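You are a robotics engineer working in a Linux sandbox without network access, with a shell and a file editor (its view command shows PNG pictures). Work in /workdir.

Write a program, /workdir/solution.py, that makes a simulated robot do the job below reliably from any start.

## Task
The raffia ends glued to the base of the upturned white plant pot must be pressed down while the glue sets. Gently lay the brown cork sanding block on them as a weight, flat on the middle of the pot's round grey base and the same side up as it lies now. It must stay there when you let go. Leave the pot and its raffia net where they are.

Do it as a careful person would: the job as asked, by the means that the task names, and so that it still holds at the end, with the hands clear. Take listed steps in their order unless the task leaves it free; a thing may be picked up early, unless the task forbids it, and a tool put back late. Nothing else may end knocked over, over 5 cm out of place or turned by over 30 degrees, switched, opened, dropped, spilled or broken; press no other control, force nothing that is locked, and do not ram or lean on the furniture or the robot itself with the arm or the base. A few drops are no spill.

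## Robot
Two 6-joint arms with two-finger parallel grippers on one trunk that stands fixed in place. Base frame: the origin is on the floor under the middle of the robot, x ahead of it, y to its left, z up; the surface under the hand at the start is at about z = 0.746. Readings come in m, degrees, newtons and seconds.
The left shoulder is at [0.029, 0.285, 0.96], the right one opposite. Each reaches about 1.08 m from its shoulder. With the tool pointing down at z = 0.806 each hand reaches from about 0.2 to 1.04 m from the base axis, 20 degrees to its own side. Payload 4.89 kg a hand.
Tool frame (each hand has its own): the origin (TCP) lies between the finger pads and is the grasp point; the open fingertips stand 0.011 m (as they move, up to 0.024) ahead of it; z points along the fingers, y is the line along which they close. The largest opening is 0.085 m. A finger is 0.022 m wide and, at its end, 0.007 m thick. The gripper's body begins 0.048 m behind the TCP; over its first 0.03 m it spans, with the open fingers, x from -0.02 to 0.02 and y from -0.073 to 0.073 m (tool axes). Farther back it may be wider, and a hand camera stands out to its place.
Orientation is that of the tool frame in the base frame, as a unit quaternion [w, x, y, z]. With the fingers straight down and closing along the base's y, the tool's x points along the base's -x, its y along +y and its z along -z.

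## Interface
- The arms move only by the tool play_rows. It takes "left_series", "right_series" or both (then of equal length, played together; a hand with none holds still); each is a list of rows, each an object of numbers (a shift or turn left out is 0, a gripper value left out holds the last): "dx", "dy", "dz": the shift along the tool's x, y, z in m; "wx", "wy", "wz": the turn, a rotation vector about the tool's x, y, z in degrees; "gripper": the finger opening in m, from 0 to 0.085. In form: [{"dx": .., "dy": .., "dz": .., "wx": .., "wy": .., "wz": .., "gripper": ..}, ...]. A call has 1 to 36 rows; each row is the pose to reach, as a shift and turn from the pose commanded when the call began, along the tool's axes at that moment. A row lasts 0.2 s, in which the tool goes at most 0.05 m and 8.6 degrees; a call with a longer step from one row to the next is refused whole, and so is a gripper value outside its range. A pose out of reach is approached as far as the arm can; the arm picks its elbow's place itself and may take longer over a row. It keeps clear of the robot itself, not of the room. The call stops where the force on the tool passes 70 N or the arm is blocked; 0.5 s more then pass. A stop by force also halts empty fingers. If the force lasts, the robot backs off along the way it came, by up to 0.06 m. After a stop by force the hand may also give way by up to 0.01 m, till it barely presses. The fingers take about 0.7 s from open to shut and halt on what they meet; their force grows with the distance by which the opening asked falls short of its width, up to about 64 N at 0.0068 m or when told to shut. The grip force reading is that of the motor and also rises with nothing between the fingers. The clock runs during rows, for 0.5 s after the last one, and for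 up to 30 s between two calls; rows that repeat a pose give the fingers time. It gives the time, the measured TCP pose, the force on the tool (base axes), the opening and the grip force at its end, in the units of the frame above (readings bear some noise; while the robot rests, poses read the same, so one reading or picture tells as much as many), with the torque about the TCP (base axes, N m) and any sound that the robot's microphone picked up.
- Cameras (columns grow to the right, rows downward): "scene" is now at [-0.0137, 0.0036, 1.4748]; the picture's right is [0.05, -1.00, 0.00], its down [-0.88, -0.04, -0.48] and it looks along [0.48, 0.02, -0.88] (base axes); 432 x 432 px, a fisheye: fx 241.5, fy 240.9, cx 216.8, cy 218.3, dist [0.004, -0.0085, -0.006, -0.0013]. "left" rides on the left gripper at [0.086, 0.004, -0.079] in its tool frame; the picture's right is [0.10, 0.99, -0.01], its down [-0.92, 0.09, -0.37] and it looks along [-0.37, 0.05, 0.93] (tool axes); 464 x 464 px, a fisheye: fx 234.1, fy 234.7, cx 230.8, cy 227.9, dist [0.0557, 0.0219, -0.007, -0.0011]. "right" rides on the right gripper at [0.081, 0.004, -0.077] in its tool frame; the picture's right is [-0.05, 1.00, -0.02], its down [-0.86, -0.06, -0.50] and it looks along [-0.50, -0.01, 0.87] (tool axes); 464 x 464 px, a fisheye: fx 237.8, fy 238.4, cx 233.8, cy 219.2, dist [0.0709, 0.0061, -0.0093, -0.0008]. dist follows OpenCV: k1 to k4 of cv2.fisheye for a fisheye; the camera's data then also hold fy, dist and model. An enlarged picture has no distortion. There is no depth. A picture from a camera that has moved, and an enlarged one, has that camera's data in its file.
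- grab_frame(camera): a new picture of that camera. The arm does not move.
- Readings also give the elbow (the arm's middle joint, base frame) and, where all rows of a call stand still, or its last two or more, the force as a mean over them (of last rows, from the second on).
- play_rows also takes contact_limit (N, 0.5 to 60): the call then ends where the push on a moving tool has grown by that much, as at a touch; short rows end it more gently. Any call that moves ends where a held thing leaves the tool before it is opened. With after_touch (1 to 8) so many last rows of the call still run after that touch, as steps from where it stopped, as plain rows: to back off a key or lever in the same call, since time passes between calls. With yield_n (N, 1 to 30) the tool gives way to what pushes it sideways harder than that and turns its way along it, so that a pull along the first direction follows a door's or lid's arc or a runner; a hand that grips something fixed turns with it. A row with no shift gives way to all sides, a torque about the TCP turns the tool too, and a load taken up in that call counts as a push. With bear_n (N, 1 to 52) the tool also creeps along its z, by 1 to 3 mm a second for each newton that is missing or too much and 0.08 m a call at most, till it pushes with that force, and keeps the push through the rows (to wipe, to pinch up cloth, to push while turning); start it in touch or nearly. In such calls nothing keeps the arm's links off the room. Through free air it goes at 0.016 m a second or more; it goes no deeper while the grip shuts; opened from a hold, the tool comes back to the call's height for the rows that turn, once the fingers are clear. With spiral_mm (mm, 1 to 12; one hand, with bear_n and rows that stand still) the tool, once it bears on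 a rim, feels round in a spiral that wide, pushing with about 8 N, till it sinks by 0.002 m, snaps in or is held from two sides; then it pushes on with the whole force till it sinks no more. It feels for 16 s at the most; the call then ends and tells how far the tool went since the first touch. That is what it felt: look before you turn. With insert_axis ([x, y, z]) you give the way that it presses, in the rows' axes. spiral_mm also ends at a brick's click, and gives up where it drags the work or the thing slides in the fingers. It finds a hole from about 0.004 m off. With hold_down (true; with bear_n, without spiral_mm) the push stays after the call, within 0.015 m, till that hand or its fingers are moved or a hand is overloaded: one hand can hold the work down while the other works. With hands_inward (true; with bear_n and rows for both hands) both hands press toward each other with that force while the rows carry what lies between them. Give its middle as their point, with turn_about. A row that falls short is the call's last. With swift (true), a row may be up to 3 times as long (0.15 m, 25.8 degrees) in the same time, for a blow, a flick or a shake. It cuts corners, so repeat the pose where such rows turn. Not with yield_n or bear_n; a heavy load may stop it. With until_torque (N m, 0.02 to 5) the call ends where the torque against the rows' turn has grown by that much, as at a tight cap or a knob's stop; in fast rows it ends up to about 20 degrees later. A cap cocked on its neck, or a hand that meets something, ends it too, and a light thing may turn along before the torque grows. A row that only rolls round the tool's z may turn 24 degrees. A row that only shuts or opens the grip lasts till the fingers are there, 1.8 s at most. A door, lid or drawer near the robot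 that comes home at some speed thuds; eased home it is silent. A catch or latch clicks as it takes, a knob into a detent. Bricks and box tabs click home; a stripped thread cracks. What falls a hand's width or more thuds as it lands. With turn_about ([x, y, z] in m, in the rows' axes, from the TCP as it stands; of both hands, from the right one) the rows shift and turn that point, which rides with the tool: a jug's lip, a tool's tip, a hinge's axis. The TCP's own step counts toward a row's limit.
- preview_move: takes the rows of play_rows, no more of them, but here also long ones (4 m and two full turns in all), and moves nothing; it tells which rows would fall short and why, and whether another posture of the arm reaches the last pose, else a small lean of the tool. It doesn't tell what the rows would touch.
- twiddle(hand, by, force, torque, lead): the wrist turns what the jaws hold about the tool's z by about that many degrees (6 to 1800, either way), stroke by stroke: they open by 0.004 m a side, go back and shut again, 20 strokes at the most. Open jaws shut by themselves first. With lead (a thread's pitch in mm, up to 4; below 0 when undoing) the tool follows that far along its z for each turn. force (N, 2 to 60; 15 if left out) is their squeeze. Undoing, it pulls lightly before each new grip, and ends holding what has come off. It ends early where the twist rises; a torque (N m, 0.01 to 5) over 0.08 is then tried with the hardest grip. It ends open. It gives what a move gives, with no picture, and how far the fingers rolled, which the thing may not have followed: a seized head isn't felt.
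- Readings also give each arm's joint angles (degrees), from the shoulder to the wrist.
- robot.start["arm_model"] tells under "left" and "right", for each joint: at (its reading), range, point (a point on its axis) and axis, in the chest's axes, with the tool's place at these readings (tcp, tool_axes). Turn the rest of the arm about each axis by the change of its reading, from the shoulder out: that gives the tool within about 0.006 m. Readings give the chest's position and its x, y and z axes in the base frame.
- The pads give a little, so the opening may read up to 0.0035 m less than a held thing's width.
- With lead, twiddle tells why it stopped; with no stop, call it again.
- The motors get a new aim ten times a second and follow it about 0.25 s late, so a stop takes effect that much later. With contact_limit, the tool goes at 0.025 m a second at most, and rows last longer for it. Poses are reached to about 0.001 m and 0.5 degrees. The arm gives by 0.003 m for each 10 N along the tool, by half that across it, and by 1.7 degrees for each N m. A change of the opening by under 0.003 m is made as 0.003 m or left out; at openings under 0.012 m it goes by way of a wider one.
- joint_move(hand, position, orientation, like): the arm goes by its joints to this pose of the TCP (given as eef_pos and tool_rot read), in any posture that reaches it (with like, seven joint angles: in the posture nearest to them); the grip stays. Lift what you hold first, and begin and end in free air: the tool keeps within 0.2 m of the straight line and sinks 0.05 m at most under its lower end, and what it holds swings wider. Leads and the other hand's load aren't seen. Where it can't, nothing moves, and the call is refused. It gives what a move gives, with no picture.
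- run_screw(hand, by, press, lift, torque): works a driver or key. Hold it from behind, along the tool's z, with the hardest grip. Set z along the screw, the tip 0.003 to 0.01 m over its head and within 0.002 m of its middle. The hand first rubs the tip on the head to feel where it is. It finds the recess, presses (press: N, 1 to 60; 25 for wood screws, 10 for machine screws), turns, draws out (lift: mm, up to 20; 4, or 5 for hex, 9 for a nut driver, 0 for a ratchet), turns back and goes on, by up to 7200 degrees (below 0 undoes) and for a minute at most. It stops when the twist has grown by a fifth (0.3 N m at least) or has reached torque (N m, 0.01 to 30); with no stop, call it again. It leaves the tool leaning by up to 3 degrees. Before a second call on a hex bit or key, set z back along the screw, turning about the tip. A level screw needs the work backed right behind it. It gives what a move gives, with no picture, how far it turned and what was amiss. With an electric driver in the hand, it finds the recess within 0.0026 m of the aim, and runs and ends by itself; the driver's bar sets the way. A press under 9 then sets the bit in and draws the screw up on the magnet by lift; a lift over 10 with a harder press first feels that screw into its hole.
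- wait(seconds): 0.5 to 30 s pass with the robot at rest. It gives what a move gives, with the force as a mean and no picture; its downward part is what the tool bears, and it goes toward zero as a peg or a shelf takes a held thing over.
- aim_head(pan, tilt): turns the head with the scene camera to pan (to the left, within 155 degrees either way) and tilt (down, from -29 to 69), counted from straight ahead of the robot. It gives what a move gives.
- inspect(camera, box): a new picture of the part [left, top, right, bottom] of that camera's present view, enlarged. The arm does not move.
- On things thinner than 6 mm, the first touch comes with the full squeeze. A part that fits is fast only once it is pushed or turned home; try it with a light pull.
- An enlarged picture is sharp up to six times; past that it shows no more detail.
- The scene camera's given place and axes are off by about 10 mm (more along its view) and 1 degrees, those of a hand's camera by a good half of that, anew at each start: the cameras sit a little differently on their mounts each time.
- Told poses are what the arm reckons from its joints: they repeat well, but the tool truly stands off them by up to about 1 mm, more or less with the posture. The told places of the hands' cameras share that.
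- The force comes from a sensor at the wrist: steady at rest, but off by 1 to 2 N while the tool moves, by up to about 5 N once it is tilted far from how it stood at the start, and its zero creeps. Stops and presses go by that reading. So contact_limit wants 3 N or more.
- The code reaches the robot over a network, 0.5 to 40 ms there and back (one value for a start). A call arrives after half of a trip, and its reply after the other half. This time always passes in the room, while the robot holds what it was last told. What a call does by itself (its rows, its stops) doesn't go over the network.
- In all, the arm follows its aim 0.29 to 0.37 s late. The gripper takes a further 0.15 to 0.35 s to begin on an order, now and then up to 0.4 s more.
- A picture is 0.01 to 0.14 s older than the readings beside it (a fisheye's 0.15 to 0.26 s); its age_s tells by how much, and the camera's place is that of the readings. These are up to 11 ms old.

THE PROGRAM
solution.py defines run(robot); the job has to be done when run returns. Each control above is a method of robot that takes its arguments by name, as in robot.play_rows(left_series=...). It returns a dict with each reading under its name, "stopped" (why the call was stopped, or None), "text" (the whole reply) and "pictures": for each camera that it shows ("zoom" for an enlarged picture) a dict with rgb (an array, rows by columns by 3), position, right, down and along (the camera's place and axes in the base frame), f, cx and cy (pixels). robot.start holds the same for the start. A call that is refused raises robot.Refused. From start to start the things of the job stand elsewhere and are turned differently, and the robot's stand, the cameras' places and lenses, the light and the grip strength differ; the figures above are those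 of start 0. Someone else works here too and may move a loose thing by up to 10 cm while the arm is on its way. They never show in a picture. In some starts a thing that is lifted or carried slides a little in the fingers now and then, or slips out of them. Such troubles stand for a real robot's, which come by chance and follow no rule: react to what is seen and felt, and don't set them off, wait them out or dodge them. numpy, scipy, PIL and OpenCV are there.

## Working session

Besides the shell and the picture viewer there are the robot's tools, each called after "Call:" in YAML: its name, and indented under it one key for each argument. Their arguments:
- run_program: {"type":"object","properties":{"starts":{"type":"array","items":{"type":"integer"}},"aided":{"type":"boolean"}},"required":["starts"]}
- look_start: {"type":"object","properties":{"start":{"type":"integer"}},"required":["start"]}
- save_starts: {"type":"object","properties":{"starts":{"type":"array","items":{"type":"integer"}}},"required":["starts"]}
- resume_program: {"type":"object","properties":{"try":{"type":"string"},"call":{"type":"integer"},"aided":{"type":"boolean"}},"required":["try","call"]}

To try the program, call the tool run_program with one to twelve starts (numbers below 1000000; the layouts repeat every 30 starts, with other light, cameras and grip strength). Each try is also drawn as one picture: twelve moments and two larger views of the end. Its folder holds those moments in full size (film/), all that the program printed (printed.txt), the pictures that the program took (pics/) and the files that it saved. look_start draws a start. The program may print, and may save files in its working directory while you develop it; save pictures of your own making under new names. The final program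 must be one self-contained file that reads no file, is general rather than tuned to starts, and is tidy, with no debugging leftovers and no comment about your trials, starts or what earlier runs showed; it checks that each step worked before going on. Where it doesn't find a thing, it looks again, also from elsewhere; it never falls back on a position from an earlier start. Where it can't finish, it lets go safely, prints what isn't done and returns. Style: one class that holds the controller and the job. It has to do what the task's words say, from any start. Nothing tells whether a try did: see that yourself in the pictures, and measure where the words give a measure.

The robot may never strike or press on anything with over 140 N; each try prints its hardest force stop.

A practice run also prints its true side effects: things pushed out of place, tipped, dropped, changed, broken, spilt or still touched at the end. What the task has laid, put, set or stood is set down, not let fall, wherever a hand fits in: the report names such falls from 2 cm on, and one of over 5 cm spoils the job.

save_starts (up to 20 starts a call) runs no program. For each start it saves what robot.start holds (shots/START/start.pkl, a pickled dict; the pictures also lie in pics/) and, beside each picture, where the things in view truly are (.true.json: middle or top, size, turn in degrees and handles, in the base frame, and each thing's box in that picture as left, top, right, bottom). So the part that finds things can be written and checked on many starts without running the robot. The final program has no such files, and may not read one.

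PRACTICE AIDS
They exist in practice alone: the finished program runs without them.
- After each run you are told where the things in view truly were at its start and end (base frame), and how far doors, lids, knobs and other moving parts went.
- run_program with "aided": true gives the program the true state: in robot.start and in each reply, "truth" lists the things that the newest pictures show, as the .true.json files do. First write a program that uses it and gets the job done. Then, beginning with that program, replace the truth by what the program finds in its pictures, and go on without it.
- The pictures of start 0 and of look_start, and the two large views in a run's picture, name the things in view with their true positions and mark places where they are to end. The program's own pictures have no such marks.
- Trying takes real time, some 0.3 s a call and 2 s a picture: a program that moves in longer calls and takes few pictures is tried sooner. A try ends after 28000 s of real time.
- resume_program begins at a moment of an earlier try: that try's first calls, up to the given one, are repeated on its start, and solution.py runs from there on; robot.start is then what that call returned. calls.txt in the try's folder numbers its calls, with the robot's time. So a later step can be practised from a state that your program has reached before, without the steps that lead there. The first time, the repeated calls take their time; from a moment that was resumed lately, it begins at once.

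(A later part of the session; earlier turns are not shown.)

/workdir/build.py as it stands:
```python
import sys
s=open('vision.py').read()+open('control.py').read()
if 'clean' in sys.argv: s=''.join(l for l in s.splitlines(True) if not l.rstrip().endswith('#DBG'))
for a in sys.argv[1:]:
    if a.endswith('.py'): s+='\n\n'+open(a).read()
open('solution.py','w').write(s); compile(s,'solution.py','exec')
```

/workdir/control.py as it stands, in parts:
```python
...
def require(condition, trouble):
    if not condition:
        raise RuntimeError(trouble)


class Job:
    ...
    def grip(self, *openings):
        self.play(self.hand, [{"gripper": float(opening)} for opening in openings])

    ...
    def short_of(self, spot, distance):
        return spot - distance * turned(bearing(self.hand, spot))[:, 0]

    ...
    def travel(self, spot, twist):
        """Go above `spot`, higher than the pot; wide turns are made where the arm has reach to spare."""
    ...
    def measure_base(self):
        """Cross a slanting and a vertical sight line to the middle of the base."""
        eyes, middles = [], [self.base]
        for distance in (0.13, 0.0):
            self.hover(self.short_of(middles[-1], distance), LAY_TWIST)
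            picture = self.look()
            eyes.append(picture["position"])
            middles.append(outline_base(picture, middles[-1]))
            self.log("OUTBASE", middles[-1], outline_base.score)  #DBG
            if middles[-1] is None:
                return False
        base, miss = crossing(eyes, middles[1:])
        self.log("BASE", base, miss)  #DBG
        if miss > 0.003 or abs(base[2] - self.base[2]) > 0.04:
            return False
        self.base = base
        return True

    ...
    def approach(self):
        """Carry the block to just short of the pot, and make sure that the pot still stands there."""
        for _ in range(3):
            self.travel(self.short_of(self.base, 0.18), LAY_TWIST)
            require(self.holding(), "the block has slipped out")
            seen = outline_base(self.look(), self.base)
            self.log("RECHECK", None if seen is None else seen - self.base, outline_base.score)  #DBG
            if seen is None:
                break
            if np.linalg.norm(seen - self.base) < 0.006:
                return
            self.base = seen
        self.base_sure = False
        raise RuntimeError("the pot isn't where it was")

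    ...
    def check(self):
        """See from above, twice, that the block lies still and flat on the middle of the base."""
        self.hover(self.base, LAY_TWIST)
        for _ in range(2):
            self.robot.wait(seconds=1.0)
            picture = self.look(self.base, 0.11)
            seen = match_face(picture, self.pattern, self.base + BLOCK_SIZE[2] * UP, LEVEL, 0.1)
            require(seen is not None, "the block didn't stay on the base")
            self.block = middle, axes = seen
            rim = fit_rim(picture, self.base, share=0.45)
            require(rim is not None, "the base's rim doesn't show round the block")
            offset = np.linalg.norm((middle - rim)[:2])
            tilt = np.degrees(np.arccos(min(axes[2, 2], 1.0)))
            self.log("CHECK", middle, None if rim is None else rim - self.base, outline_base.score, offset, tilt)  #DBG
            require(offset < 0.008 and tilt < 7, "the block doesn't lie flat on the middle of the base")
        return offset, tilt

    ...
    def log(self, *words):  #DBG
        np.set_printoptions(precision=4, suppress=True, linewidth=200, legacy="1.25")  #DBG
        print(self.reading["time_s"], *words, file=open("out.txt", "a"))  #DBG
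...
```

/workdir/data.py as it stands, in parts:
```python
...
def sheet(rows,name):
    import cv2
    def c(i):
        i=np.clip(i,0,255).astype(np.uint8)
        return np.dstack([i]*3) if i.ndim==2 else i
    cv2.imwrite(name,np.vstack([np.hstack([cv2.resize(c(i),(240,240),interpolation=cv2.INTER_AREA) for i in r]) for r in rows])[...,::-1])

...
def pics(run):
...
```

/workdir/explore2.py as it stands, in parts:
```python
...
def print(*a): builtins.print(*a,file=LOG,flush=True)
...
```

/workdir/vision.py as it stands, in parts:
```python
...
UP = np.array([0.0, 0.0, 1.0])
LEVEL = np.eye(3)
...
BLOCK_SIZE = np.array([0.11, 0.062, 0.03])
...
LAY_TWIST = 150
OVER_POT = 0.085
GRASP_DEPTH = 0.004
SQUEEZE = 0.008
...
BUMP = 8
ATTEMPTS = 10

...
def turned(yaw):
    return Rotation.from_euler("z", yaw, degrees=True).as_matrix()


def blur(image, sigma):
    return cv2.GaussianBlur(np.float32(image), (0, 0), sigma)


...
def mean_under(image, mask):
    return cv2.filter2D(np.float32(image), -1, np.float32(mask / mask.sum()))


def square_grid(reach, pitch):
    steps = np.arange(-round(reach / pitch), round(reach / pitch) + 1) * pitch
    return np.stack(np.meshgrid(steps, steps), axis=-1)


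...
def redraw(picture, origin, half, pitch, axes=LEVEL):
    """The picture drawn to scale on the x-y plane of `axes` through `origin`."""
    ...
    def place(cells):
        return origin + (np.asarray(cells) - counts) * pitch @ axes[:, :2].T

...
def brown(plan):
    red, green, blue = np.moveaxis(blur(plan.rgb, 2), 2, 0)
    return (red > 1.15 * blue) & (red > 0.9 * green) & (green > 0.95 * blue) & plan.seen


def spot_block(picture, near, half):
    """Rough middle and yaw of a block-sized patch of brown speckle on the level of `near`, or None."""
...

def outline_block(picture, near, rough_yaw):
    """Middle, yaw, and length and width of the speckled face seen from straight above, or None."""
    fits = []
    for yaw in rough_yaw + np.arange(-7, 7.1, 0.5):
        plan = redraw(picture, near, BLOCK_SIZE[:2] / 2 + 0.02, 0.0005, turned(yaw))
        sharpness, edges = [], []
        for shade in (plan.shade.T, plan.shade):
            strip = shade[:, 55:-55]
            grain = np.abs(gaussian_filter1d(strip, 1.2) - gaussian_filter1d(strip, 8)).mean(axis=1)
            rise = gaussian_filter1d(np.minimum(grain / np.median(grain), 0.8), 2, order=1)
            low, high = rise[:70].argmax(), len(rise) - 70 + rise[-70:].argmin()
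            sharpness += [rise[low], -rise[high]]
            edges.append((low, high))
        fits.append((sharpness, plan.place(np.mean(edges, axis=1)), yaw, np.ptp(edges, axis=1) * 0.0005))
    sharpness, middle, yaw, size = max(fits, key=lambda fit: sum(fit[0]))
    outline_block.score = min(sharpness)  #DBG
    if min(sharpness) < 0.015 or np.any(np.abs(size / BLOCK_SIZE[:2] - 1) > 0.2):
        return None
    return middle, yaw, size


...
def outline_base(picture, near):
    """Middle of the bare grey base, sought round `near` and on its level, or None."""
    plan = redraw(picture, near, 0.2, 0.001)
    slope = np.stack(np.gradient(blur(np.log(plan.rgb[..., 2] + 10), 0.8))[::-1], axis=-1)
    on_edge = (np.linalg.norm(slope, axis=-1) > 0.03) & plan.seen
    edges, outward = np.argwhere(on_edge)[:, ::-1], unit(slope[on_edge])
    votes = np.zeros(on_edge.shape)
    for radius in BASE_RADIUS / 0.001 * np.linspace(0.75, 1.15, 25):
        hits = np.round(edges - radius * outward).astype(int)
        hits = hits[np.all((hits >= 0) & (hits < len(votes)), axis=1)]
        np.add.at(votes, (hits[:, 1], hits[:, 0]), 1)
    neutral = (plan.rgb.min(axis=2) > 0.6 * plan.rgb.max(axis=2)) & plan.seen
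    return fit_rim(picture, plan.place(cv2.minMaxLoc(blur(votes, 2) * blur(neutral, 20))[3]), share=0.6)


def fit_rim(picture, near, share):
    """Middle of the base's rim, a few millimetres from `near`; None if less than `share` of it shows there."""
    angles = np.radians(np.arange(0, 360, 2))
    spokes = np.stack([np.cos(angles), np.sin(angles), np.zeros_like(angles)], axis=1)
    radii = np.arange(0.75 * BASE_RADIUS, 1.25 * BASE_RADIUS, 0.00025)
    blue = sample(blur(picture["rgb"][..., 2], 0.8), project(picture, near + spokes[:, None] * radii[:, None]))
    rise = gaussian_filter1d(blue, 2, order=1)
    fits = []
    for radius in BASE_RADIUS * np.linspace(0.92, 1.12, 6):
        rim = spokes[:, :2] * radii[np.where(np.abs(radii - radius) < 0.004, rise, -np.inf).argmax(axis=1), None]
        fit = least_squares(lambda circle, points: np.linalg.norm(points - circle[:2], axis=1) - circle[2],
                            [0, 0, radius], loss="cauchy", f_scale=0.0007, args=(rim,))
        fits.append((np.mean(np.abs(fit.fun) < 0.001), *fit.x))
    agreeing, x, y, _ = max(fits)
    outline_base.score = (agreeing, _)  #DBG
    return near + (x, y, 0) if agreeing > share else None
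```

```bash
cd /workdir && python - <<'EOF'
def rep(a,b):
    global s
    assert s.count(a)==1,(s.count(a),a); s=s.replace(a,b)
s=open('vision.py').read()
rep("GRASP_DEPTH = 0.004","GRASP_DEPTH = 0.002")
rep('''    return fit_rim(picture, plan.place(cv2.minMaxLoc(blur(votes, 2) * blur(neutral, 20))[3]), share=0.6)
''','''    middle = plan.place(cv2.minMaxLoc(blur(votes, 2) * blur(neutral, 20))[3])
    for _ in range(2):
        middle, share = fit_rim(picture, middle)
    return middle if share > 0.52 else None
''')
rep('''def fit_rim(picture, near, share):
    """Middle of the base's rim, a few millimetres from `near`; None if less than `share` of it shows there."""''','''def fit_rim(picture, near):
    """Middle of the base's rim, a few millimetres from `near`, and the share of that rim which shows."""''')
rep('''    agreeing, x, y, _ = max(fits)
    outline_base.score = (agreeing, _)  #DBG
    return near + (x, y, 0) if agreeing > share else None''','''    share, x, y, _ = max(fits)
    outline_base.score = (share, _)  #DBG
    return near + (x, y, 0), share''')
open('vision.py','w').write(s)
s=open('control.py').read()
rep('''            rim = fit_rim(picture, self.base, share=0.45)
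            require(rim is not None, ''','''            rim, share = fit_rim(picture, self.base)
            require(share > 0.45, ''')
rep("for distance in (0.13, 0.0)","for distance in (0.11, 0.0)")
rep("self.short_of(self.base, 0.18)","self.short_of(self.base, 0.16)")
open('control.py','w').write(s)
EOF
cat > h1.py <<'EOF'
import json
LAY={0.509:0,0.718:1,0.597:2,0.518:3,0.579:4,0.641:5,0.65:6,0.635:7,0.633:8,0.514:9,0.469:10,0.576:11,0.756:12,0.441:13,0.528:14,0.481:15}
PLAN={0:('drop',.16),1:('drop',.12),2:('drop',.09),3:('drop',.065),4:('drop',.04),5:('shift',(.07,.06)),6:('shift',(-.08,.04)),9:('right',0),13:('right',0),7:('drop',.2),8:('drop',.14)}
class Test(Job):
    def truth(self):
        T=[t for c in(self.hand,'scene') for t in self.robot.grab_frame(camera=c)['truth'] if t['name']=='sanding block']
        print('TRUTH',T and {k:T[0][k] for k in('centre','yaw','tilt')})
    def approach(self):
        if self.plan[0]=='shift2': self.base=self.base+[*self.plan[1],0]; self.plan=('',0)
        super().approach()
        if self.plan[0]=='drop':
            self.travel(self.short_of(self.base,self.plan[1]),LAY_TWIST); self.plan=('',0)
            self.grip(.07); self.robot.wait(seconds=1); self.truth(); raise RuntimeError('test drop')
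    def pick(self):
        if self.plan[0]=='shift': self.block=(self.block[0]+[*self.plan[1],0],self.block[1]); self.plan=('shift2',self.plan[1])
        super().pick()
def run(robot):
    j=Test(robot); x=[t for t in robot.start['truth'] if t['name']=='sanding block'][0]['centre'][0]
    j.plan=PLAN[LAY[round(x,3)]]; print(j.plan)
    if j.plan[0]=='right': j.hand='right'
    j.run()
EOF
python build.py h1.py; sed -i 's/^ATTEMPTS = 10/ATTEMPTS = 4/' solution.py
```

```text
(no output)
```

Call:
run_program:
  starts: [0,1,2,3,4,5,6,9]
  aided: true

```text
start 0: the program ran to its end; ended at 144 s after 96 calls; force stops 0; side effects: sanding block tipped; sanding block was dropped, not set down; sanding block was let fall 21 cm into its place; picture: runs/012_start0/film.png
truly, at the start (base frame, m): sanding block middle [0.509, -0.119, 0.761], turned -178.0 degrees; white plant pot base top [0.884, 0.115, 0.917], turned -87.0 degrees; wooden pressing stick middle [0.686, -0.281, 0.751], turned 30.0 degrees; raffia tail middle [0.806, 0.116, 0.864]; raffia tail middle [0.801, 0.154, 0.853]; raffia tail middle [0.785, 0.194, 0.837]; raffia tail middle [0.808, 0.118, 0.861]; raffia tail middle [0.829, 0.186, 0.866]; raffia tail middle [0.823, 0.1, 0.868]; raffia tail middle [0.813, 0.204, 0.846]; art brush middle [0.666, -0.533, 0.751], turned 81.0 degrees; spare raffia strand middle [0.79, -0.446, 0.747]; raffia tail middle [0.864, 0.094, 0.877]
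truly, at the end (base frame, m): sanding block middle [0.635, 0.134, 0.777], turned -88.0 degrees; white plant pot base top [0.884, 0.115, 0.917], turned -87.0 degrees
truly, parts that move: glue stick stub slides from -67 (shut) to 37 (open) mm: -0 at the start, -0 to -0 on the way, -0 at the end
('drop', 0.16)
TRUTH {'centre': [0.635, 0.134, 0.777], 'yaw': -88.0, 'tilt': 90}
Setback: test drop.
Setback: the arm can't reach that far.
Setback: the arm can't reach that far.
Setback: the arm can't reach that far.
Not done: the block doesn't lie on the middle of the pot's base.

start 1: the program ran to its end; ended at 232 s after 180 calls; force stops 0; side effects: sanding block was dropped, not set down; picture: runs/012_start1/film.png
truly, at the start (base frame, m): sanding block middle [0.718, -0.102, 0.761], turned -78.0 degrees; white plant pot base top [0.95, 0.077, 0.917], turned -93.0 degrees; raffia tail middle [0.86, 0.166, 0.837]; raffia tail middle [0.873, 0.087, 0.864]; raffia tail middle [0.871, 0.125, 0.853]; raffia tail middle [0.875, 0.088, 0.861]
truly, at the end (base frame, m): sanding block middle [0.957, 0.076, 0.936], turned -43.0 degrees; white plant pot base top [0.957, 0.076, 0.917], turned -92.0 degrees
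('drop', 0.12)
Setback: stopped in row 13 (left hand): the held thing left the tool; the commanded pose is now the measured one.
TRUTH []
Setback: test drop.
Setback: stopped in row 5 (left hand): the force on the tool changed by as much as was asked; the commanded pose now lies on the row's line, as far along as the tool got.
Done: the block lies 0 mm from the base's middle, tilted by 1 degrees.

start 2: the program ran to its end; ended at 289 s after 209 calls; force stops 0; side effects: none; picture: runs/012_start2/film.png
truly, at the start (base frame, m): sanding block middle [0.597, 0.141, 0.771], turned 69.0 degrees; white plant pot base top [0.924, 0.057, 0.926], turned -95.0 degrees; wooden pressing stick middle [0.695, -0.326, 0.761], turned 113.0 degrees; raffia tail middle [0.861, -0.008, 0.861]; raffia tail middle [0.881, -0.002, 0.87]; raffia tail middle [0.884, -0.042, 0.847]; raffia tail middle [0.862, 0.051, 0.878]; raffia tail middle [0.848, 0.069, 0.873]; glue stick middle [0.793, 0.612, 0.763], turned -5.0 degrees; raffia tail middle [0.85, 0.071, 0.871]; raffia tail middle [0.838, 0.149, 0.847]; raffia tail middle [0.901, 0.039, 0.886]; glue stick middle [0.812, 0.617, 0.763], turned -5.0 degrees; raffia tail middle [0.866, 0.155, 0.856]
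truly, at the end (base frame, m): sanding block middle [0.924, 0.057, 0.946], turned 140.0 degrees; white plant pot base top [0.924, 0.057, 0.926], turned -95.0 degrees; art brush middle [0.682, -0.578, 0.76], turned 97.0 degrees
('drop', 0.09)
Setback: stopped in row 14 (left hand): the held thing left the tool; the commanded pose is now the measured one.
TRUTH []
Setback: test drop.
Setback: stopped in row 6 (left hand): the held thing left the tool; the commanded pose is now the measured one.
Done: the block lies 0 mm from the base's middle, tilted by 1 degrees.

start 3: the program ran to its end; ended at 306 s after 197 calls; force stops 0; side effects: sanding block tipped; sanding block was dropped, not set down; sanding block was let fall 18 cm into its place; picture: runs/012_start3/film.png
truly, at the start (base frame, m): sanding block middle [0.518, 0.184, 0.775], turned 25.0 degrees; white plant pot base top [0.893, 0.127, 0.931], turned -91.0 degrees; raffia tail middle [0.834, 0.058, 0.865]; raffia tail middle [0.831, 0.117, 0.882]; raffia tail middle [0.815, 0.134, 0.877]; raffia tail middle [0.854, 0.065, 0.875]; raffia tail middle [0.817, 0.135, 0.875]; raffia tail middle [0.86, 0.025, 0.851]; raffia tail middle [0.871, 0.107, 0.891]; raffia tail middle [0.812, 0.172, 0.866]; wooden pressing stick middle [0.693, -0.284, 0.765], turned 85.0 degrees; raffia tail middle [0.914, 0.075, 0.886]; raffia tail middle [0.8, 0.213, 0.851]; raffia tail middle [0.842, 0.202, 0.88]; raffia tail middle [0.827, 0.221, 0.86]; raffia tail middle [0.922, 0.025, 0.854]
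truly, at the end (base frame, m): 
('drop', 0.065)
TRUTH []
Setback: test drop.
Setback: the block isn't found with its upper face up.
Setback: the block isn't found with its upper face up.
Setback: the block isn't found with its upper face up.
Not done: the block doesn't lie on the middle of the pot's base.

start 4: the program ran to its end; ended at 234 s after 148 calls; force stops 0; side effects: sanding block was dropped, not set down; sanding block was let fall 5 cm into its place; picture: runs/012_start4/film.png
truly, at the start (base frame, m): sanding block middle [0.579, 0.2, 0.77], turned 5.0 degrees; white plant pot base top [0.875, 0.111, 0.926], turned -91.0 degrees; raffia tail middle [0.81, 0.205, 0.855]; raffia tail middle [0.782, 0.197, 0.846]; raffia tail middle [0.825, 0.186, 0.875]; raffia tail middle [0.817, 0.238, 0.819]; raffia tail middle [0.841, 0.218, 0.839]; raffia tail middle [0.894, 0.26, 0.844]; raffia tail middle [0.795, 0.156, 0.862]; glue stick middle [0.812, 0.582, 0.759], turned 16.0 degrees; raffia tail middle [0.884, 0.232, 0.835]; glue stick middle [0.705, 0.655, 0.763], turned -1.0 degrees; glue stick middle [0.723, 0.661, 0.763], turned -1.0 degrees; glue stick middle [0.742, 0.656, 0.763], turned -1.0 degrees; glue stick tray middle [0.733, 0.658, 0.762], turned -91.0 degrees; raffia tail middle [0.897, 0.219, 0.838]
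truly, at the end (base frame, m): sanding block middle [0.849, 0.127, 0.946], turned -51.0 degrees; white plant pot base top [0.875, 0.111, 0.926], turned -91.0 degrees; art brush middle [0.657, -0.514, 0.76], turned 98.0 degrees
('drop', 0.04)
Setback: stopped in row 16 (left hand): the held thing left the tool; the commanded pose is now the measured one.
Setback: stopped in row 15 (left hand): the held thing left the tool; the commanded pose is now the measured one.
Setback: stopped in row 5 (left hand): the held thing left the tool; the commanded pose is now the measured one.
TRUTH []
Setback: test drop.
Not done: the block doesn't lie on the middle of the pot's base.

start 5: the program ran to its end; ended at 228 s after 150 calls; force stops 0; side effects: none; picture: runs/012_start5/film.png
truly, at the start (base frame, m): sanding block middle [0.641, 0.055, 0.768], turned -22.0 degrees; white plant pot base top [0.883, 0.09, 0.924], turned -90.0 degrees; raffia tail middle [0.789, 0.175, 0.844]; raffia tail middle [0.802, 0.134, 0.86]; raffia tail middle [0.816, 0.183, 0.853]; raffia tail middle [0.831, 0.165, 0.873]; raffia tail middle [0.806, 0.096, 0.871]; raffia tail middle [0.808, 0.098, 0.868]; raffia tail middle [0.821, 0.079, 0.875]; raffia tail middle [0.823, 0.217, 0.818]
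truly, at the end (base frame, m): sanding block middle [0.882, 0.09, 0.943], turned -43.0 degrees; white plant pot base top [0.883, 0.09, 0.924], turned -90.0 degrees; art brush middle [0.656, -0.572, 0.758], turned 131.0 degrees
('shift', (0.07, 0.06))
Setback: the block isn't seen where it should be.
Done: the block lies 0 mm from the base's middle, tilted by 1 degrees.

start 6: the program ran to its end; ended at 163 s after 129 calls; force stops 0; side effects: none; picture: runs/012_start6/film.png
truly, at the start (base frame, m): sanding block middle [0.65, -0.176, 0.764], turned 88.0 degrees; white plant pot base top [0.9, 0.172, 0.92], turned -87.0 degrees; wooden pressing stick middle [0.745, -0.229, 0.755], turned 89.0 degrees; raffia tail middle [0.802, 0.252, 0.84]; raffia tail middle [0.817, 0.213, 0.856]; raffia tail middle [0.823, 0.175, 0.867]; raffia tail middle [0.845, 0.244, 0.869]; raffia tail middle [0.83, 0.262, 0.849]; raffia tail middle [0.825, 0.176, 0.864]; spare raffia strand middle [0.801, -0.388, 0.75]; art brush middle [0.713, -0.469, 0.754], turned 114.0 degrees; raffia tail middle [0.839, 0.158, 0.871]; spare raffia strand middle [0.822, -0.407, 0.75]; raffia tail middle [0.834, 0.296, 0.813]; raffia tail middle [0.86, 0.278, 0.833]; raffia tail middle [0.88, 0.152, 0.88]
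truly, at the end (base frame, m): sanding block middle [0.901, 0.176, 0.939], turned 142.0 degrees; white plant pot base top [0.9, 0.172, 0.92], turned -87.0 degrees
('shift', (-0.08, 0.04))
Setback: the block has moved.
Done: the block lies 4 mm from the base's middle, tilted by 1 degrees.

start 9: the program ran to its end; ended at 164 s after 116 calls; force stops 0; side effects: none; picture: runs/012_start9/film.png
truly, at the start (base frame, m): sanding block middle [0.514, 0.066, 0.76], turned 168.0 degrees; white plant pot base top [0.865, 0.034, 0.916], turned -97.0 degrees; raffia tail middle [0.781, 0.129, 0.836]; raffia tail middle [0.822, 0.114, 0.865]; raffia tail middle [0.789, 0.087, 0.851]; raffia tail middle [0.809, 0.134, 0.845]; raffia tail middle [0.788, 0.049, 0.862]; raffia tail middle [0.791, 0.05, 0.86]; raffia tail middle [0.802, 0.03, 0.867]; raffia tail middle [0.819, 0.166, 0.809]; raffia tail middle [0.842, 0.145, 0.829]
truly, at the end (base frame, m): sanding block middle [0.866, 0.035, 0.936], turned -129.0 degrees; white plant pot base top [0.865, 0.034, 0.916], turned -97.0 degrees; art brush middle [0.618, -0.564, 0.75], turned 80.0 degrees
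('right', 0)
Done: the block lies 1 mm from the base's middle, tilted by 1 degrees.
```

```bash
cd /workdir; for s in 1 2 4; do echo == $s; grep -e 'left the' -e ' BLOCK' -e LEVEL -e 'changed by' -e 'test drop' runs/012_start$s/out.txt | grep -v 'SETBACK stop'| cut -c1-105; done; for s in 0 3 5 6 9; do grep LEVEL runs/012_start$s/out.txt | tail -1; done; echo; grep -A22 'test drop' runs/012_start0/out.txt | cut -c1-130; echo;  grep -e RECHECK -e CHECK runs/012_start6/out.txt | cut -c1-130
```

```text
== 1
60.6 BLOCK [ 0.7176 -0.1059  0.7756] [ 0.0034 -0.002   1.    ] 0.0617481715195519 473
88.1 play 13 [0.797, 0.1115, 1.0052] [0.5, -0.4, 0.7] 0.0508 0.0 [7.9, 31.4, 0.0, 81.2, 137.9, 73.0, 148.
95.7 BLOCK [0.7775 0.0541 0.7759] [-0.0038 -0.0014  1.    ] 0.0617481715195519 453
124.4 SETBACK test drop
137.4 BLOCK [0.7787 0.0526 0.776 ] [-0.0024 -0.0007  1.    ] 0.0617481715195519 445
150.9 play 9 [0.7786, 0.0554, 0.8018] [-0.6, 0.1, 0.9] 0.0853 0.0 [9.1, 49.0, 0.0, 80.5, 142.0, 62.5, 114
158.3 BLOCK [0.7787 0.0527 0.7761] [-0.0055 -0.0015  1.    ] 0.0617481715195519 450
192.1 LEVEL [ 0.0004 -0.0007  0.0004] 27.590486349459066 0.030639955815066622
195.6 LEVEL [ 0.0002 -0.0007  0.0009] 27.65403559480502 0.035983139285109544
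198.8 LEVEL [ 0.0004 -0.0007  0.0001] 27.66374305534039 0.04028290064901052
== 2
63.9 BLOCK [0.5958 0.1429 0.7832] [ 0.0041 -0.0012  1.    ] 0.06248359748517581 552
88.6 play 14 [0.5965, 0.1407, 1.0111] [-3.6, 0.6, -0.1] 0.0511 0.0 [3.3, 16.5, 0.0, 92.7, 99.1, 62.0, 69.
93.4 BLOCK [0.5883 0.1419 0.7827] [-0.      0.0027  1.    ] 0.06248359748517581 518
127.6 SETBACK test drop
164.3 BLOCK [0.7621 0.1074 0.7826] [ 0.0036 -0.0004  1.    ] 0.06248359748517581 475
190.5 play 6 [0.6338, 0.1327, 1.0111] [1.0, -0.1, -0.1] 0.0525 0.2 [16.2, 12.2, 0.0, 109.0, 150.8, 94.2, 
203.4 BLOCK [0.6243 0.1416 0.7831] [-0.0166 -0.0132  0.9998] 0.06248359748517581 540
239.6 LEVEL [ 0.0012  0.0003 -0.0018] 30.710253526844273 0.06477607689101439
243.2 LEVEL [ 0.0014  0.0003 -0.0021] 30.6500791398856 0.0699307746999055
246.1 LEVEL [ 0.0015  0.0002 -0.0014] 30.699902929542734 0.07476034981874335
== 4
71.9 BLOCK [0.5818 0.1994 0.7836] [-0.0008 -0.0015  1.    ] 0.06241691362903609 562
105.9 play 18 [0.5828, 0.172, 1.0132] [0.3, -0.2, 0.1] 0.0515 0.0 [6.3, 25.3, 0.0, 75.8, 73.7, 76.8, 23.4
110.9 BLOCK [0.5775 0.1665 0.7834] [-0.0029  0.0034  1.    ] 0.06241691362903609 459
148.4 play 18 [0.5828, 0.1711, 1.0134] [-0.1, -0.2, 0.8] 0.055 0.1 [22.5, 23.0, 0.0, 81.8, 88.1, 115.6, -
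161.5 BLOCK [0.5879 0.1887 0.7832] [-0.0031 -0.0003  1.    ] 0.06241691362903609 445
184.0 play 15 [0.5884, 0.1902, 0.8713] [0.0, -0.9, -0.8] 0.0519 0.1 [-2.5, 20.5, 0.0, 112.8, 128.9, 60.6,
191.4 BLOCK [0.596  0.1847 0.7832] [-0.0053 -0.0046  1.    ] 0.06241691362903609 444
225.3 SETBACK test drop
184.0 LEVEL [ 0.0007 -0.0005 -0.0016] 30.090777676363672 0.12342122722749405
121.4 LEVEL [ 0.0013 -0.0005 -0.0018] 29.714123616092298 0.13269614668919483
119.3 LEVEL [ 0.0006  0.0004 -0.0012] 29.546424806822014 0.08389200235534255

103.5 SETBACK test drop
106.2 play 1 [0.7283, 0.1471, 1.0047] [-0.3, -0.1, -1.3] 0.0853 0.0 [5.8, 21.6, 0.0, 96.4, 143.5, 73.1, 148.1] None
107.3 play 2 [0.7032, 0.1694, 1.0056] [-0.3, -0.3, -0.9] 0.0853 0.0 [3.9, 17.7, 0.0, 101.5, 143.9, 72.7, 147.4] None
108.3 HOVER (array([0.8845, 0.2531, 0.78  ]), 15.0) 0.005527633707970381
110.3 play 5 [0.5909, 0.1748, 1.0055] [0.3, -0.7, -1.5] 0.0853 0.0 [4.1, 3.9, 0.0, 118.5, 147.1, 72.6, 146.4] None
114.6 play 18 [0.5911, 0.1745, 1.0046] [0.7, -1.0, 0.3] 0.0853 0.0 [4.2, 24.0, 0.0, 79.6, 78.7, 72.7, 32.2] None
118.8 play 18 [0.5911, 0.1748, 1.0061] [1.2, 0.2, 0.6] 0.0853 0.1 [21.0, 25.5, 0.0, 78.4, 84.5, 113.3, -48.6] None
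122.9 play 17 [0.5909, 0.1751, 1.0049] [0.0, 0.1, -0.4] 0.0853 0.1 [16.2, 6.8, 0.0, 116.6, 151.7, 101.1, -160.9] None
125.7 play 11 [0.8528, 0.2437, 1.004] [0.1, 0.1, -0.9] 0.0853 0.0 [6.0, 34.5, 0.0, 77.0, 139.9, 100.0, -162.2] None
126.7 HOVER (array([0.8505, 0.2371, 0.78  ]), 10.0) 0.005940405651926994
128.3 play 3 [0.8169, 0.232, 1.0053] [0.3, 0.5, -0.7] 0.0853 0.1 [6.5, 30.0, 0.0, 84.4, 143.4, 97.8, -166.2] None
129.3 HOVER (array([1.0705, 0.0691, 0.78  ]), 0.0) 0.006533283740282059
132.7 play 12 [1.0057, 0.0911, 1.0048] [0.1, 0.4, -0.8] 0.0853 0.0 [13.2, 73.7, 0.0, 3.8, 107.0, 96.9, -168.0] None
132.7 SETBACK the arm can't reach that far
133.5 play 1 [1.0058, 0.0913, 1.0051] [0.3, 0.3, -1.1] 0.0853 0.1 [13.1, 73.6, 0.0, 3.9, 107.0, 96.9, -168.0] None
134.4 play 2 [1.0058, 0.0913, 1.0052] [0.1, 0.2, -0.7] 0.0853 0.1 [13.1, 73.6, 0.0, 3.9, 107.0, 96.9, -168.0] None
134.4 SETBACK the arm can't reach that far
135.2 play 1 [1.0058, 0.0913, 1.0051] [0.2, 0.3, -0.6] 0.0853 0.0 [13.1, 73.6, 0.0, 3.9, 107.0, 96.9, -168.0] None
136.0 play 2 [1.0065, 0.0905, 1.005] [0.1, -0.3, -1.3] 0.0853 0.0 [13.2, 75.0, 0.0, 1.1, 105.7, 96.9, -168.0] None
136.0 SETBACK the arm can't reach that far
136.9 play 1 [1.0064, 0.0906, 1.0049] [0.0, 0.0, -1.0] 0.0853 0.0 [13.2, 75.0, 0.0, 1.1, 105.7, 96.9, -168.0] None
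140.2 play 13 [0.7018, 0.3555, 1.0641] [0.5, -0.1, -0.7] 0.0853 0.1 [-5.0, 13.3, 0.0, 91.5, 119.1, 93.2, -166.9] None
143.4 play 12 [0.4199, 0.6, 1.1211] [0.4, -0.4, 0.1] 0.0853 0.1 [-46.0, -15.3, 0.0, 106.3, 91.0, 90.0, -167.7] None

111.2 RECHECK [ 0.0798 -0.0378  0.    ] (0.7611111111111111, 0.06060472059369668)
113.9 RECHECK [-0.0003 -0.0009  0.    ] (0.8611111111111112, 0.06089682479684064)
153.9 CHECK [0.9019 0.1772 0.9522] [-0.0004 -0.0024  0.    ] (0.7333333333333333, 0.06131453687849282) 0.0038250967381632866 0.826
156.6 CHECK [0.9019 0.1773 0.9522] [-0.0004 -0.0024  0.    ] (0.7222222222222222, 0.061343901780192354) 0.0038269461823786004 0.83
```

```bash
cd /workdir && cat > t8.py <<'EOF'
from vision import *; from data import *
import sys,re
rows=[]
for run in sys.argv[1:]:
    t=float(re.search(r'([\d.]+) SETBACK test',open(run+'/out.txt').read())[1])
    row=[p['rgb'] for fn,p,rd,base,block in pics(run) if rd['time_s']>t]
    rows.append((row+[row[0]*0]*6)[:6])
sheet(rows,'m.png')
EOF
python t8.py runs/012_start{0,1,2,3}
```

```text
(no output)
```

View /workdir/m.png

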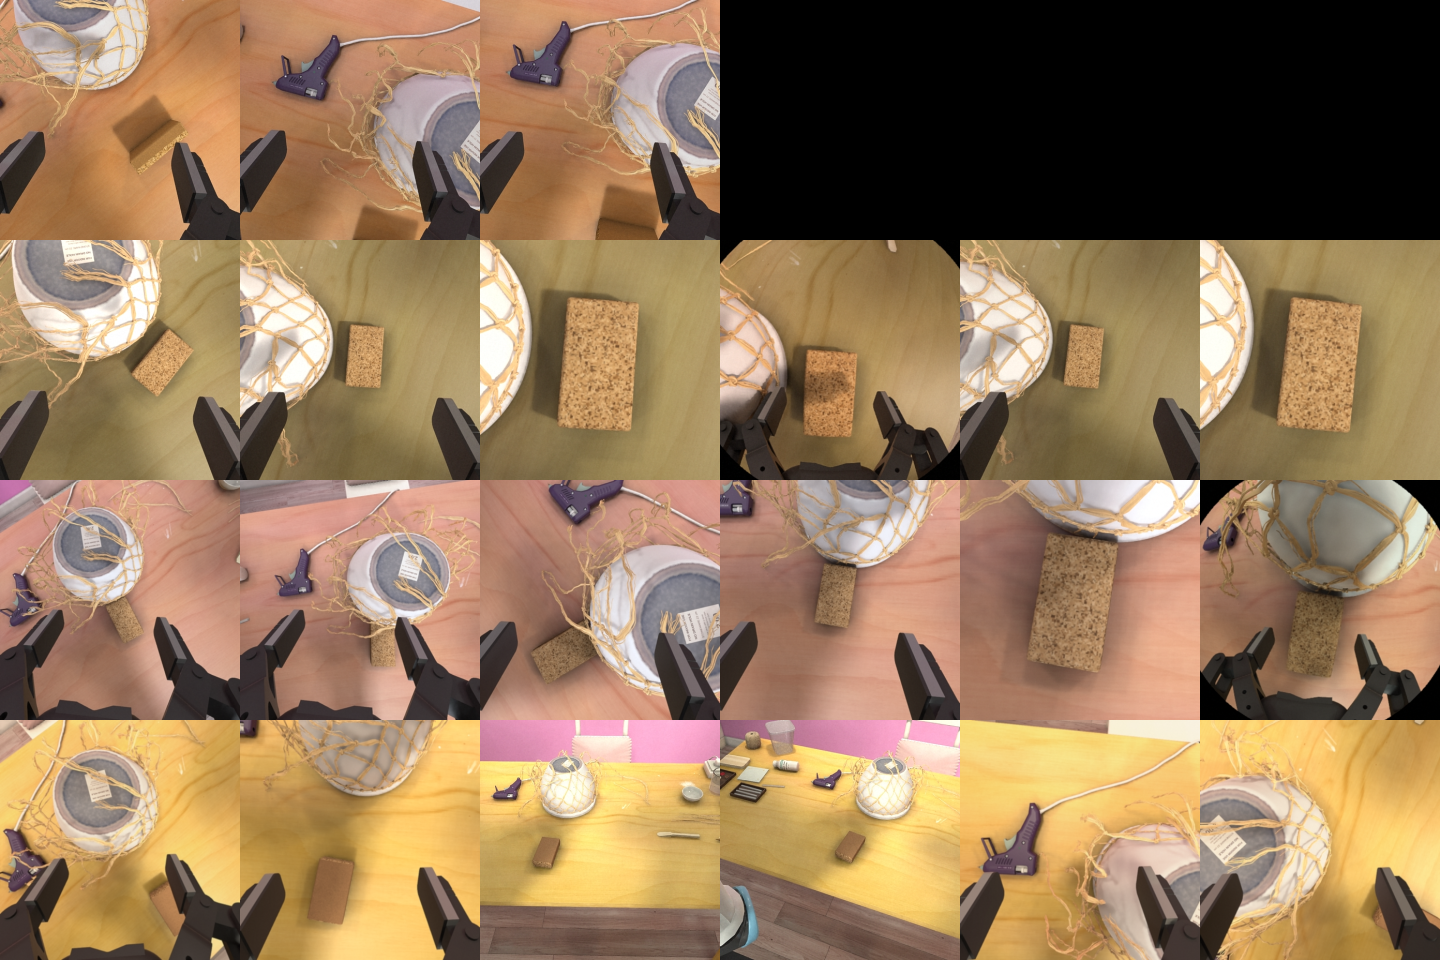

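```bash
cd /workdir && cat > t10.py <<'EOF'
import glob,re,sys,numpy as np
num=lambda s:[float(x) for x in re.findall(r'-?\d+\.?\d*(?:e-?\d+)?',s)]
for f in sorted(glob.glob(f'runs/{sys.argv[1]}*/out.txt')):
    o=[];last=None;F=0
    for l in open(f):
        if ' play ' in l: F=max(F,num(l)[9])
        if ' LEVEL ' in l: v=num(l.split('LEVEL')[1]); last=f"{(v[0]*.5-v[2]*.866)*1000:.0f}/{v[3]-30:.0f}"
        if ' CHECK ' in l and last: o.append(last); last=None
        if 'SETBACK' in l and 'left the' in l: o.append('OUT')
    if o: print(f.split('/')[1].replace('start',''),f'{F:.0f}N',*o,end=' | ')
EOF
python t10.py 00[89]; python t10.py 01
```

```text
008_0 63N 5/0 4/-1 -1/-3 4/0 -19/-1 4/-0 0/-2 4/-1 -0/-4 -18/-4 | 008_1 54N -8/-3 3/-1 2/-2 4/-1 -8/-4 -7/-8 4/-1 2/-2 -0/-4 5/-1 | 008_2 29N 3/0 4/-0 2/-2 4/-0 -21/-5 3/-2 4/0 1/-2 4/-0 -7/-3 | 008_6 63N 4/0 4/-1 4/-0 4/-1 3/-1 4/-1 4/-1 4/-1 4/-1 5/-1 | 009_3 55N 4/0 | 009_4 34N -19/-0 | 009_5 71N 4/0 | 009_7 21N OUT OUT 4/1 | 009_8 29N 4/0 | 009_9 26N 3/0 | 010_10 58N -5/-8 | 010_11 44N 3/1 | 010_12 74N -1/-4 | 010_13 29N 4/1 | 010_14 26N -6/-9 | 010_15 49N 4/-0 | 010_30 43N 4/0 | 010_31 81N -2/-6 | 010_32 34N 4/-1 | 010_33 60N 4/-0 | 010_34 38N 4/-0 | 010_35 62N 4/0 | 011_36 66N 4/-0 | 011_37 50N 5/-0 | 011_38 29N 4/0 | 011_39 89N 3/0 | 011_40 52N 4/-0 | 011_41 42N OUT OUT -1/-6 | 011_42 46N 4/-1 | 011_43 64N 4/0 | 011_44 46N 4/-0 | 011_45 31N 3/0 | 011_60 74N 4/0 | 011_61 24N 4/0 | 012_1 53N OUT 0/-2 | 012_2 29N OUT OUT 2/1 | 012_4 34N OUT OUT OUT | 012_5 54N 2/0 | 012_6 63N 2/-0 | 012_9 23N 1/-0 | 
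```

```bash
cd /workdir && cp control.py control_v1.py && cp vision.py vision_v1.py && python - <<'EOF'
def rep(a,b):
    global s
    assert s.count(a)==1,(s.count(a),a); s=s.replace(a,b)
s=open('vision.py').read()
rep("GRASP_DEPTH = 0.002","BEFORE_POT = 0.28\nGRASP_DEPTH = 0.0035")
rep("ATTEMPTS = 10\n",'''ATTEMPTS = 14

# The ways in which a fallen block may lie wrong: upside down, on a long side, on an end. Each has its size (along
# the hand, across it, upward), where it is grasped (back and down from the middle of its top), the lean for that,
# and the twist at which it is set down again after a quarter turn.
WRONG_LIES = (
    SimpleNamespace(size=BLOCK_SIZE, back=0.0, down=GRASP_DEPTH, lean=45, twist=90),
    SimpleNamespace(size=BLOCK_SIZE[[0, 2, 1]], back=0.0, down=0.012, lean=45, twist=0),
    SimpleNamespace(size=BLOCK_SIZE[[2, 1, 0]], back=0.009, down=0.045, lean=60, twist=90),
)
''')
rep('''def outline_block(''','''def spot_box(picture, near, half):
    """Middle, yaw and lie of a brown block that stands on the level of `near`, by its upper edges, or None."""
    best, found = 0.0, None
    for lie in WRONG_LIES:
        plan = redraw(picture, near + lie.size[2] * UP, half, 0.002)
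        slope = np.stack(np.gradient(blur(np.log(plan.rgb + 10), 0.7), axis=(1, 0)), axis=-1)
        likely = blur(brown(plan), 4) > 0.8
        for yaw in range(0, 180, 3):
            axes = turned(yaw)[:2, :2]
            across = np.linalg.norm(slope @ np.float32(axes), axis=2)
            edge = np.tanh((across - 2 * across[..., ::-1]) / 0.03)
            grid = square_grid(0.07, 0.002) @ axes
            beyond = np.abs(grid) - lie.size[:2] / 2
            rim = (np.abs(beyond) < 0.0011) & (beyond[..., ::-1] < -0.003)
            sides = [mean_under(edge[..., k], rim[..., k] & (sign * grid[..., k] > 0)) for k in (0, 1) for sign in (-1, 1)]
            _, peak, _, cell = cv2.minMaxLoc((np.min(sides, axis=0) + np.mean(sides, axis=0)) / 2 * likely)
            if peak > best:
                best, found = peak, (plan.place(cell), float(yaw), lie)
    spot_box.score = best  #DBG
    return found


def outline_block(''')
open('vision.py','w').write(s)
EOF
cat > t11.py <<'EOF'
from vision import *; from data import *
import re,time
np.set_printoptions(precision=3,suppress=True,linewidth=200)
for run in('runs/012_start0','runs/012_start3'):
    t=float(re.search(r'([\d.]+) SETBACK test',open(run+'/out.txt').read())[1]); n=0
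    for fn,p,rd,base,block in pics(run):
        if rd['time_s']>t and n<11:
            n+=1; sc=p['position'][2]>1.4; near=np.array([*((.68,0) if sc else p['position'][:2]),base[2]-.173]); t0=time.time()
            r=spot_box(p,near,.45 if sc else .24); dt=time.time()-t0; spot_block(p,near+.03*UP,.45 if fn=='views' else .22); a=spot_block.score; spot_block(p,base+.03*UP,.12)
            print(run[-2:],fn,sc,p['position'],r[0],r[1],r[2].size[2],round(spot_box.score,2),round(dt,1),'false',round(a,4),round(spot_block.score,4))
EOF
python t11.py
```

```text
t0 find_block False [0.723 0.141 1.12 ] [0.683 0.135 0.777] 93.0 0.03 0.8 3.8 false 0.0051 0.0035
t0 find_block False [0.886 0.243 1.119] [0.828 0.313 0.857] 18.0 0.11 0.25 3.6 false 0.0058 0.0043
t0 find_block False [0.851 0.228 1.12 ] [0.693 0.142 0.777] 96.0 0.03 0.43 3.5 false 0.0066 0.0035
t3 find_block False [0.823 0.129 1.122] [0.667 0.099 0.82 ] 159.0 0.062 0.42 3.4 false 0.0053 0.0044
t3 find_block False [0.707 0.117 1.123] [0.603 0.179 0.788] 171.0 0.03 0.68 3.2 false 0.0035 0.0073
t3 views True [0.006 0.    1.498] [ 0.996 -0.444  0.82 ] 3.0 0.062 0.43 12.3 false 0.0035 0.0035
t3 views True [0.    0.031 1.498] [0.23 0.07 0.82] 93.0 0.062 0.38 13.6 false 0.0038 0.0035
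t3 find_block False [0.975 0.257 1.123] [0.891 0.335 0.82 ] 96.0 0.062 0.27 3.3 false 0.0042 0.0042
t3 find_block False [0.801 0.079 1.123] [0.855 0.241 0.82 ] 27.0 0.062 0.2 3.5 false 0.0054 0.0044
t3 find_block False [0.957 0.146 1.122] [0.779 0.208 0.82 ] 60.0 0.062 0.28 3.8 false 0.0043 0.0041
t3 find_block False [0.942 0.255 1.122] [0.798 0.315 0.82 ] 129.0 0.062 0.34 3.6 false 0.0042 0.0035
t3 views True [ 0.    -0.031  1.498] [ 0.774 -0.448  0.82 ] 171.0 0.062 0.24 13.0 false 0.0035 0.0039
t3 views False [0.545 0.164 1.226] [0.607 0.178 0.788] 174.0 0.03 0.5 3.2 false 0.0035 0.0035
t3 views False [ 0.531 -0.031  1.227] [0.607 0.177 0.788] 171.0 0.03 0.57 3.7 false 0.0035 0.0035
```

```bash
cd /workdir && cat > t12.py <<'EOF'
from vision import *; from data import *
import re
def after(run):
    t=float(re.search(r'([\d.]+) SETBACK test',open(run+'/out.txt').read())[1]); return [p for fn,p,rd,base,block in pics(run) if rd['time_s']>t]
a=after('runs/012_start0'); b=after('runs/012_start3')
ims=[redraw(a[0],np.array([.65,.134,.808]),.11,.0005).rgb,redraw(b[1],np.array([.605,.178,.788]),.11,.0005).rgb,redraw(b[2],np.array([.605,.178,.788]),.11,.0005).rgb]
cv2.imwrite('m.png',np.hstack(ims)[...,::-1])
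EOF
python t12.py
```

```text
[ WARN:0@0.505] global loadsave.cpp:1063 imwrite_ Unsupported depth image for selected encoder is fallbacked to CV_8U.
```

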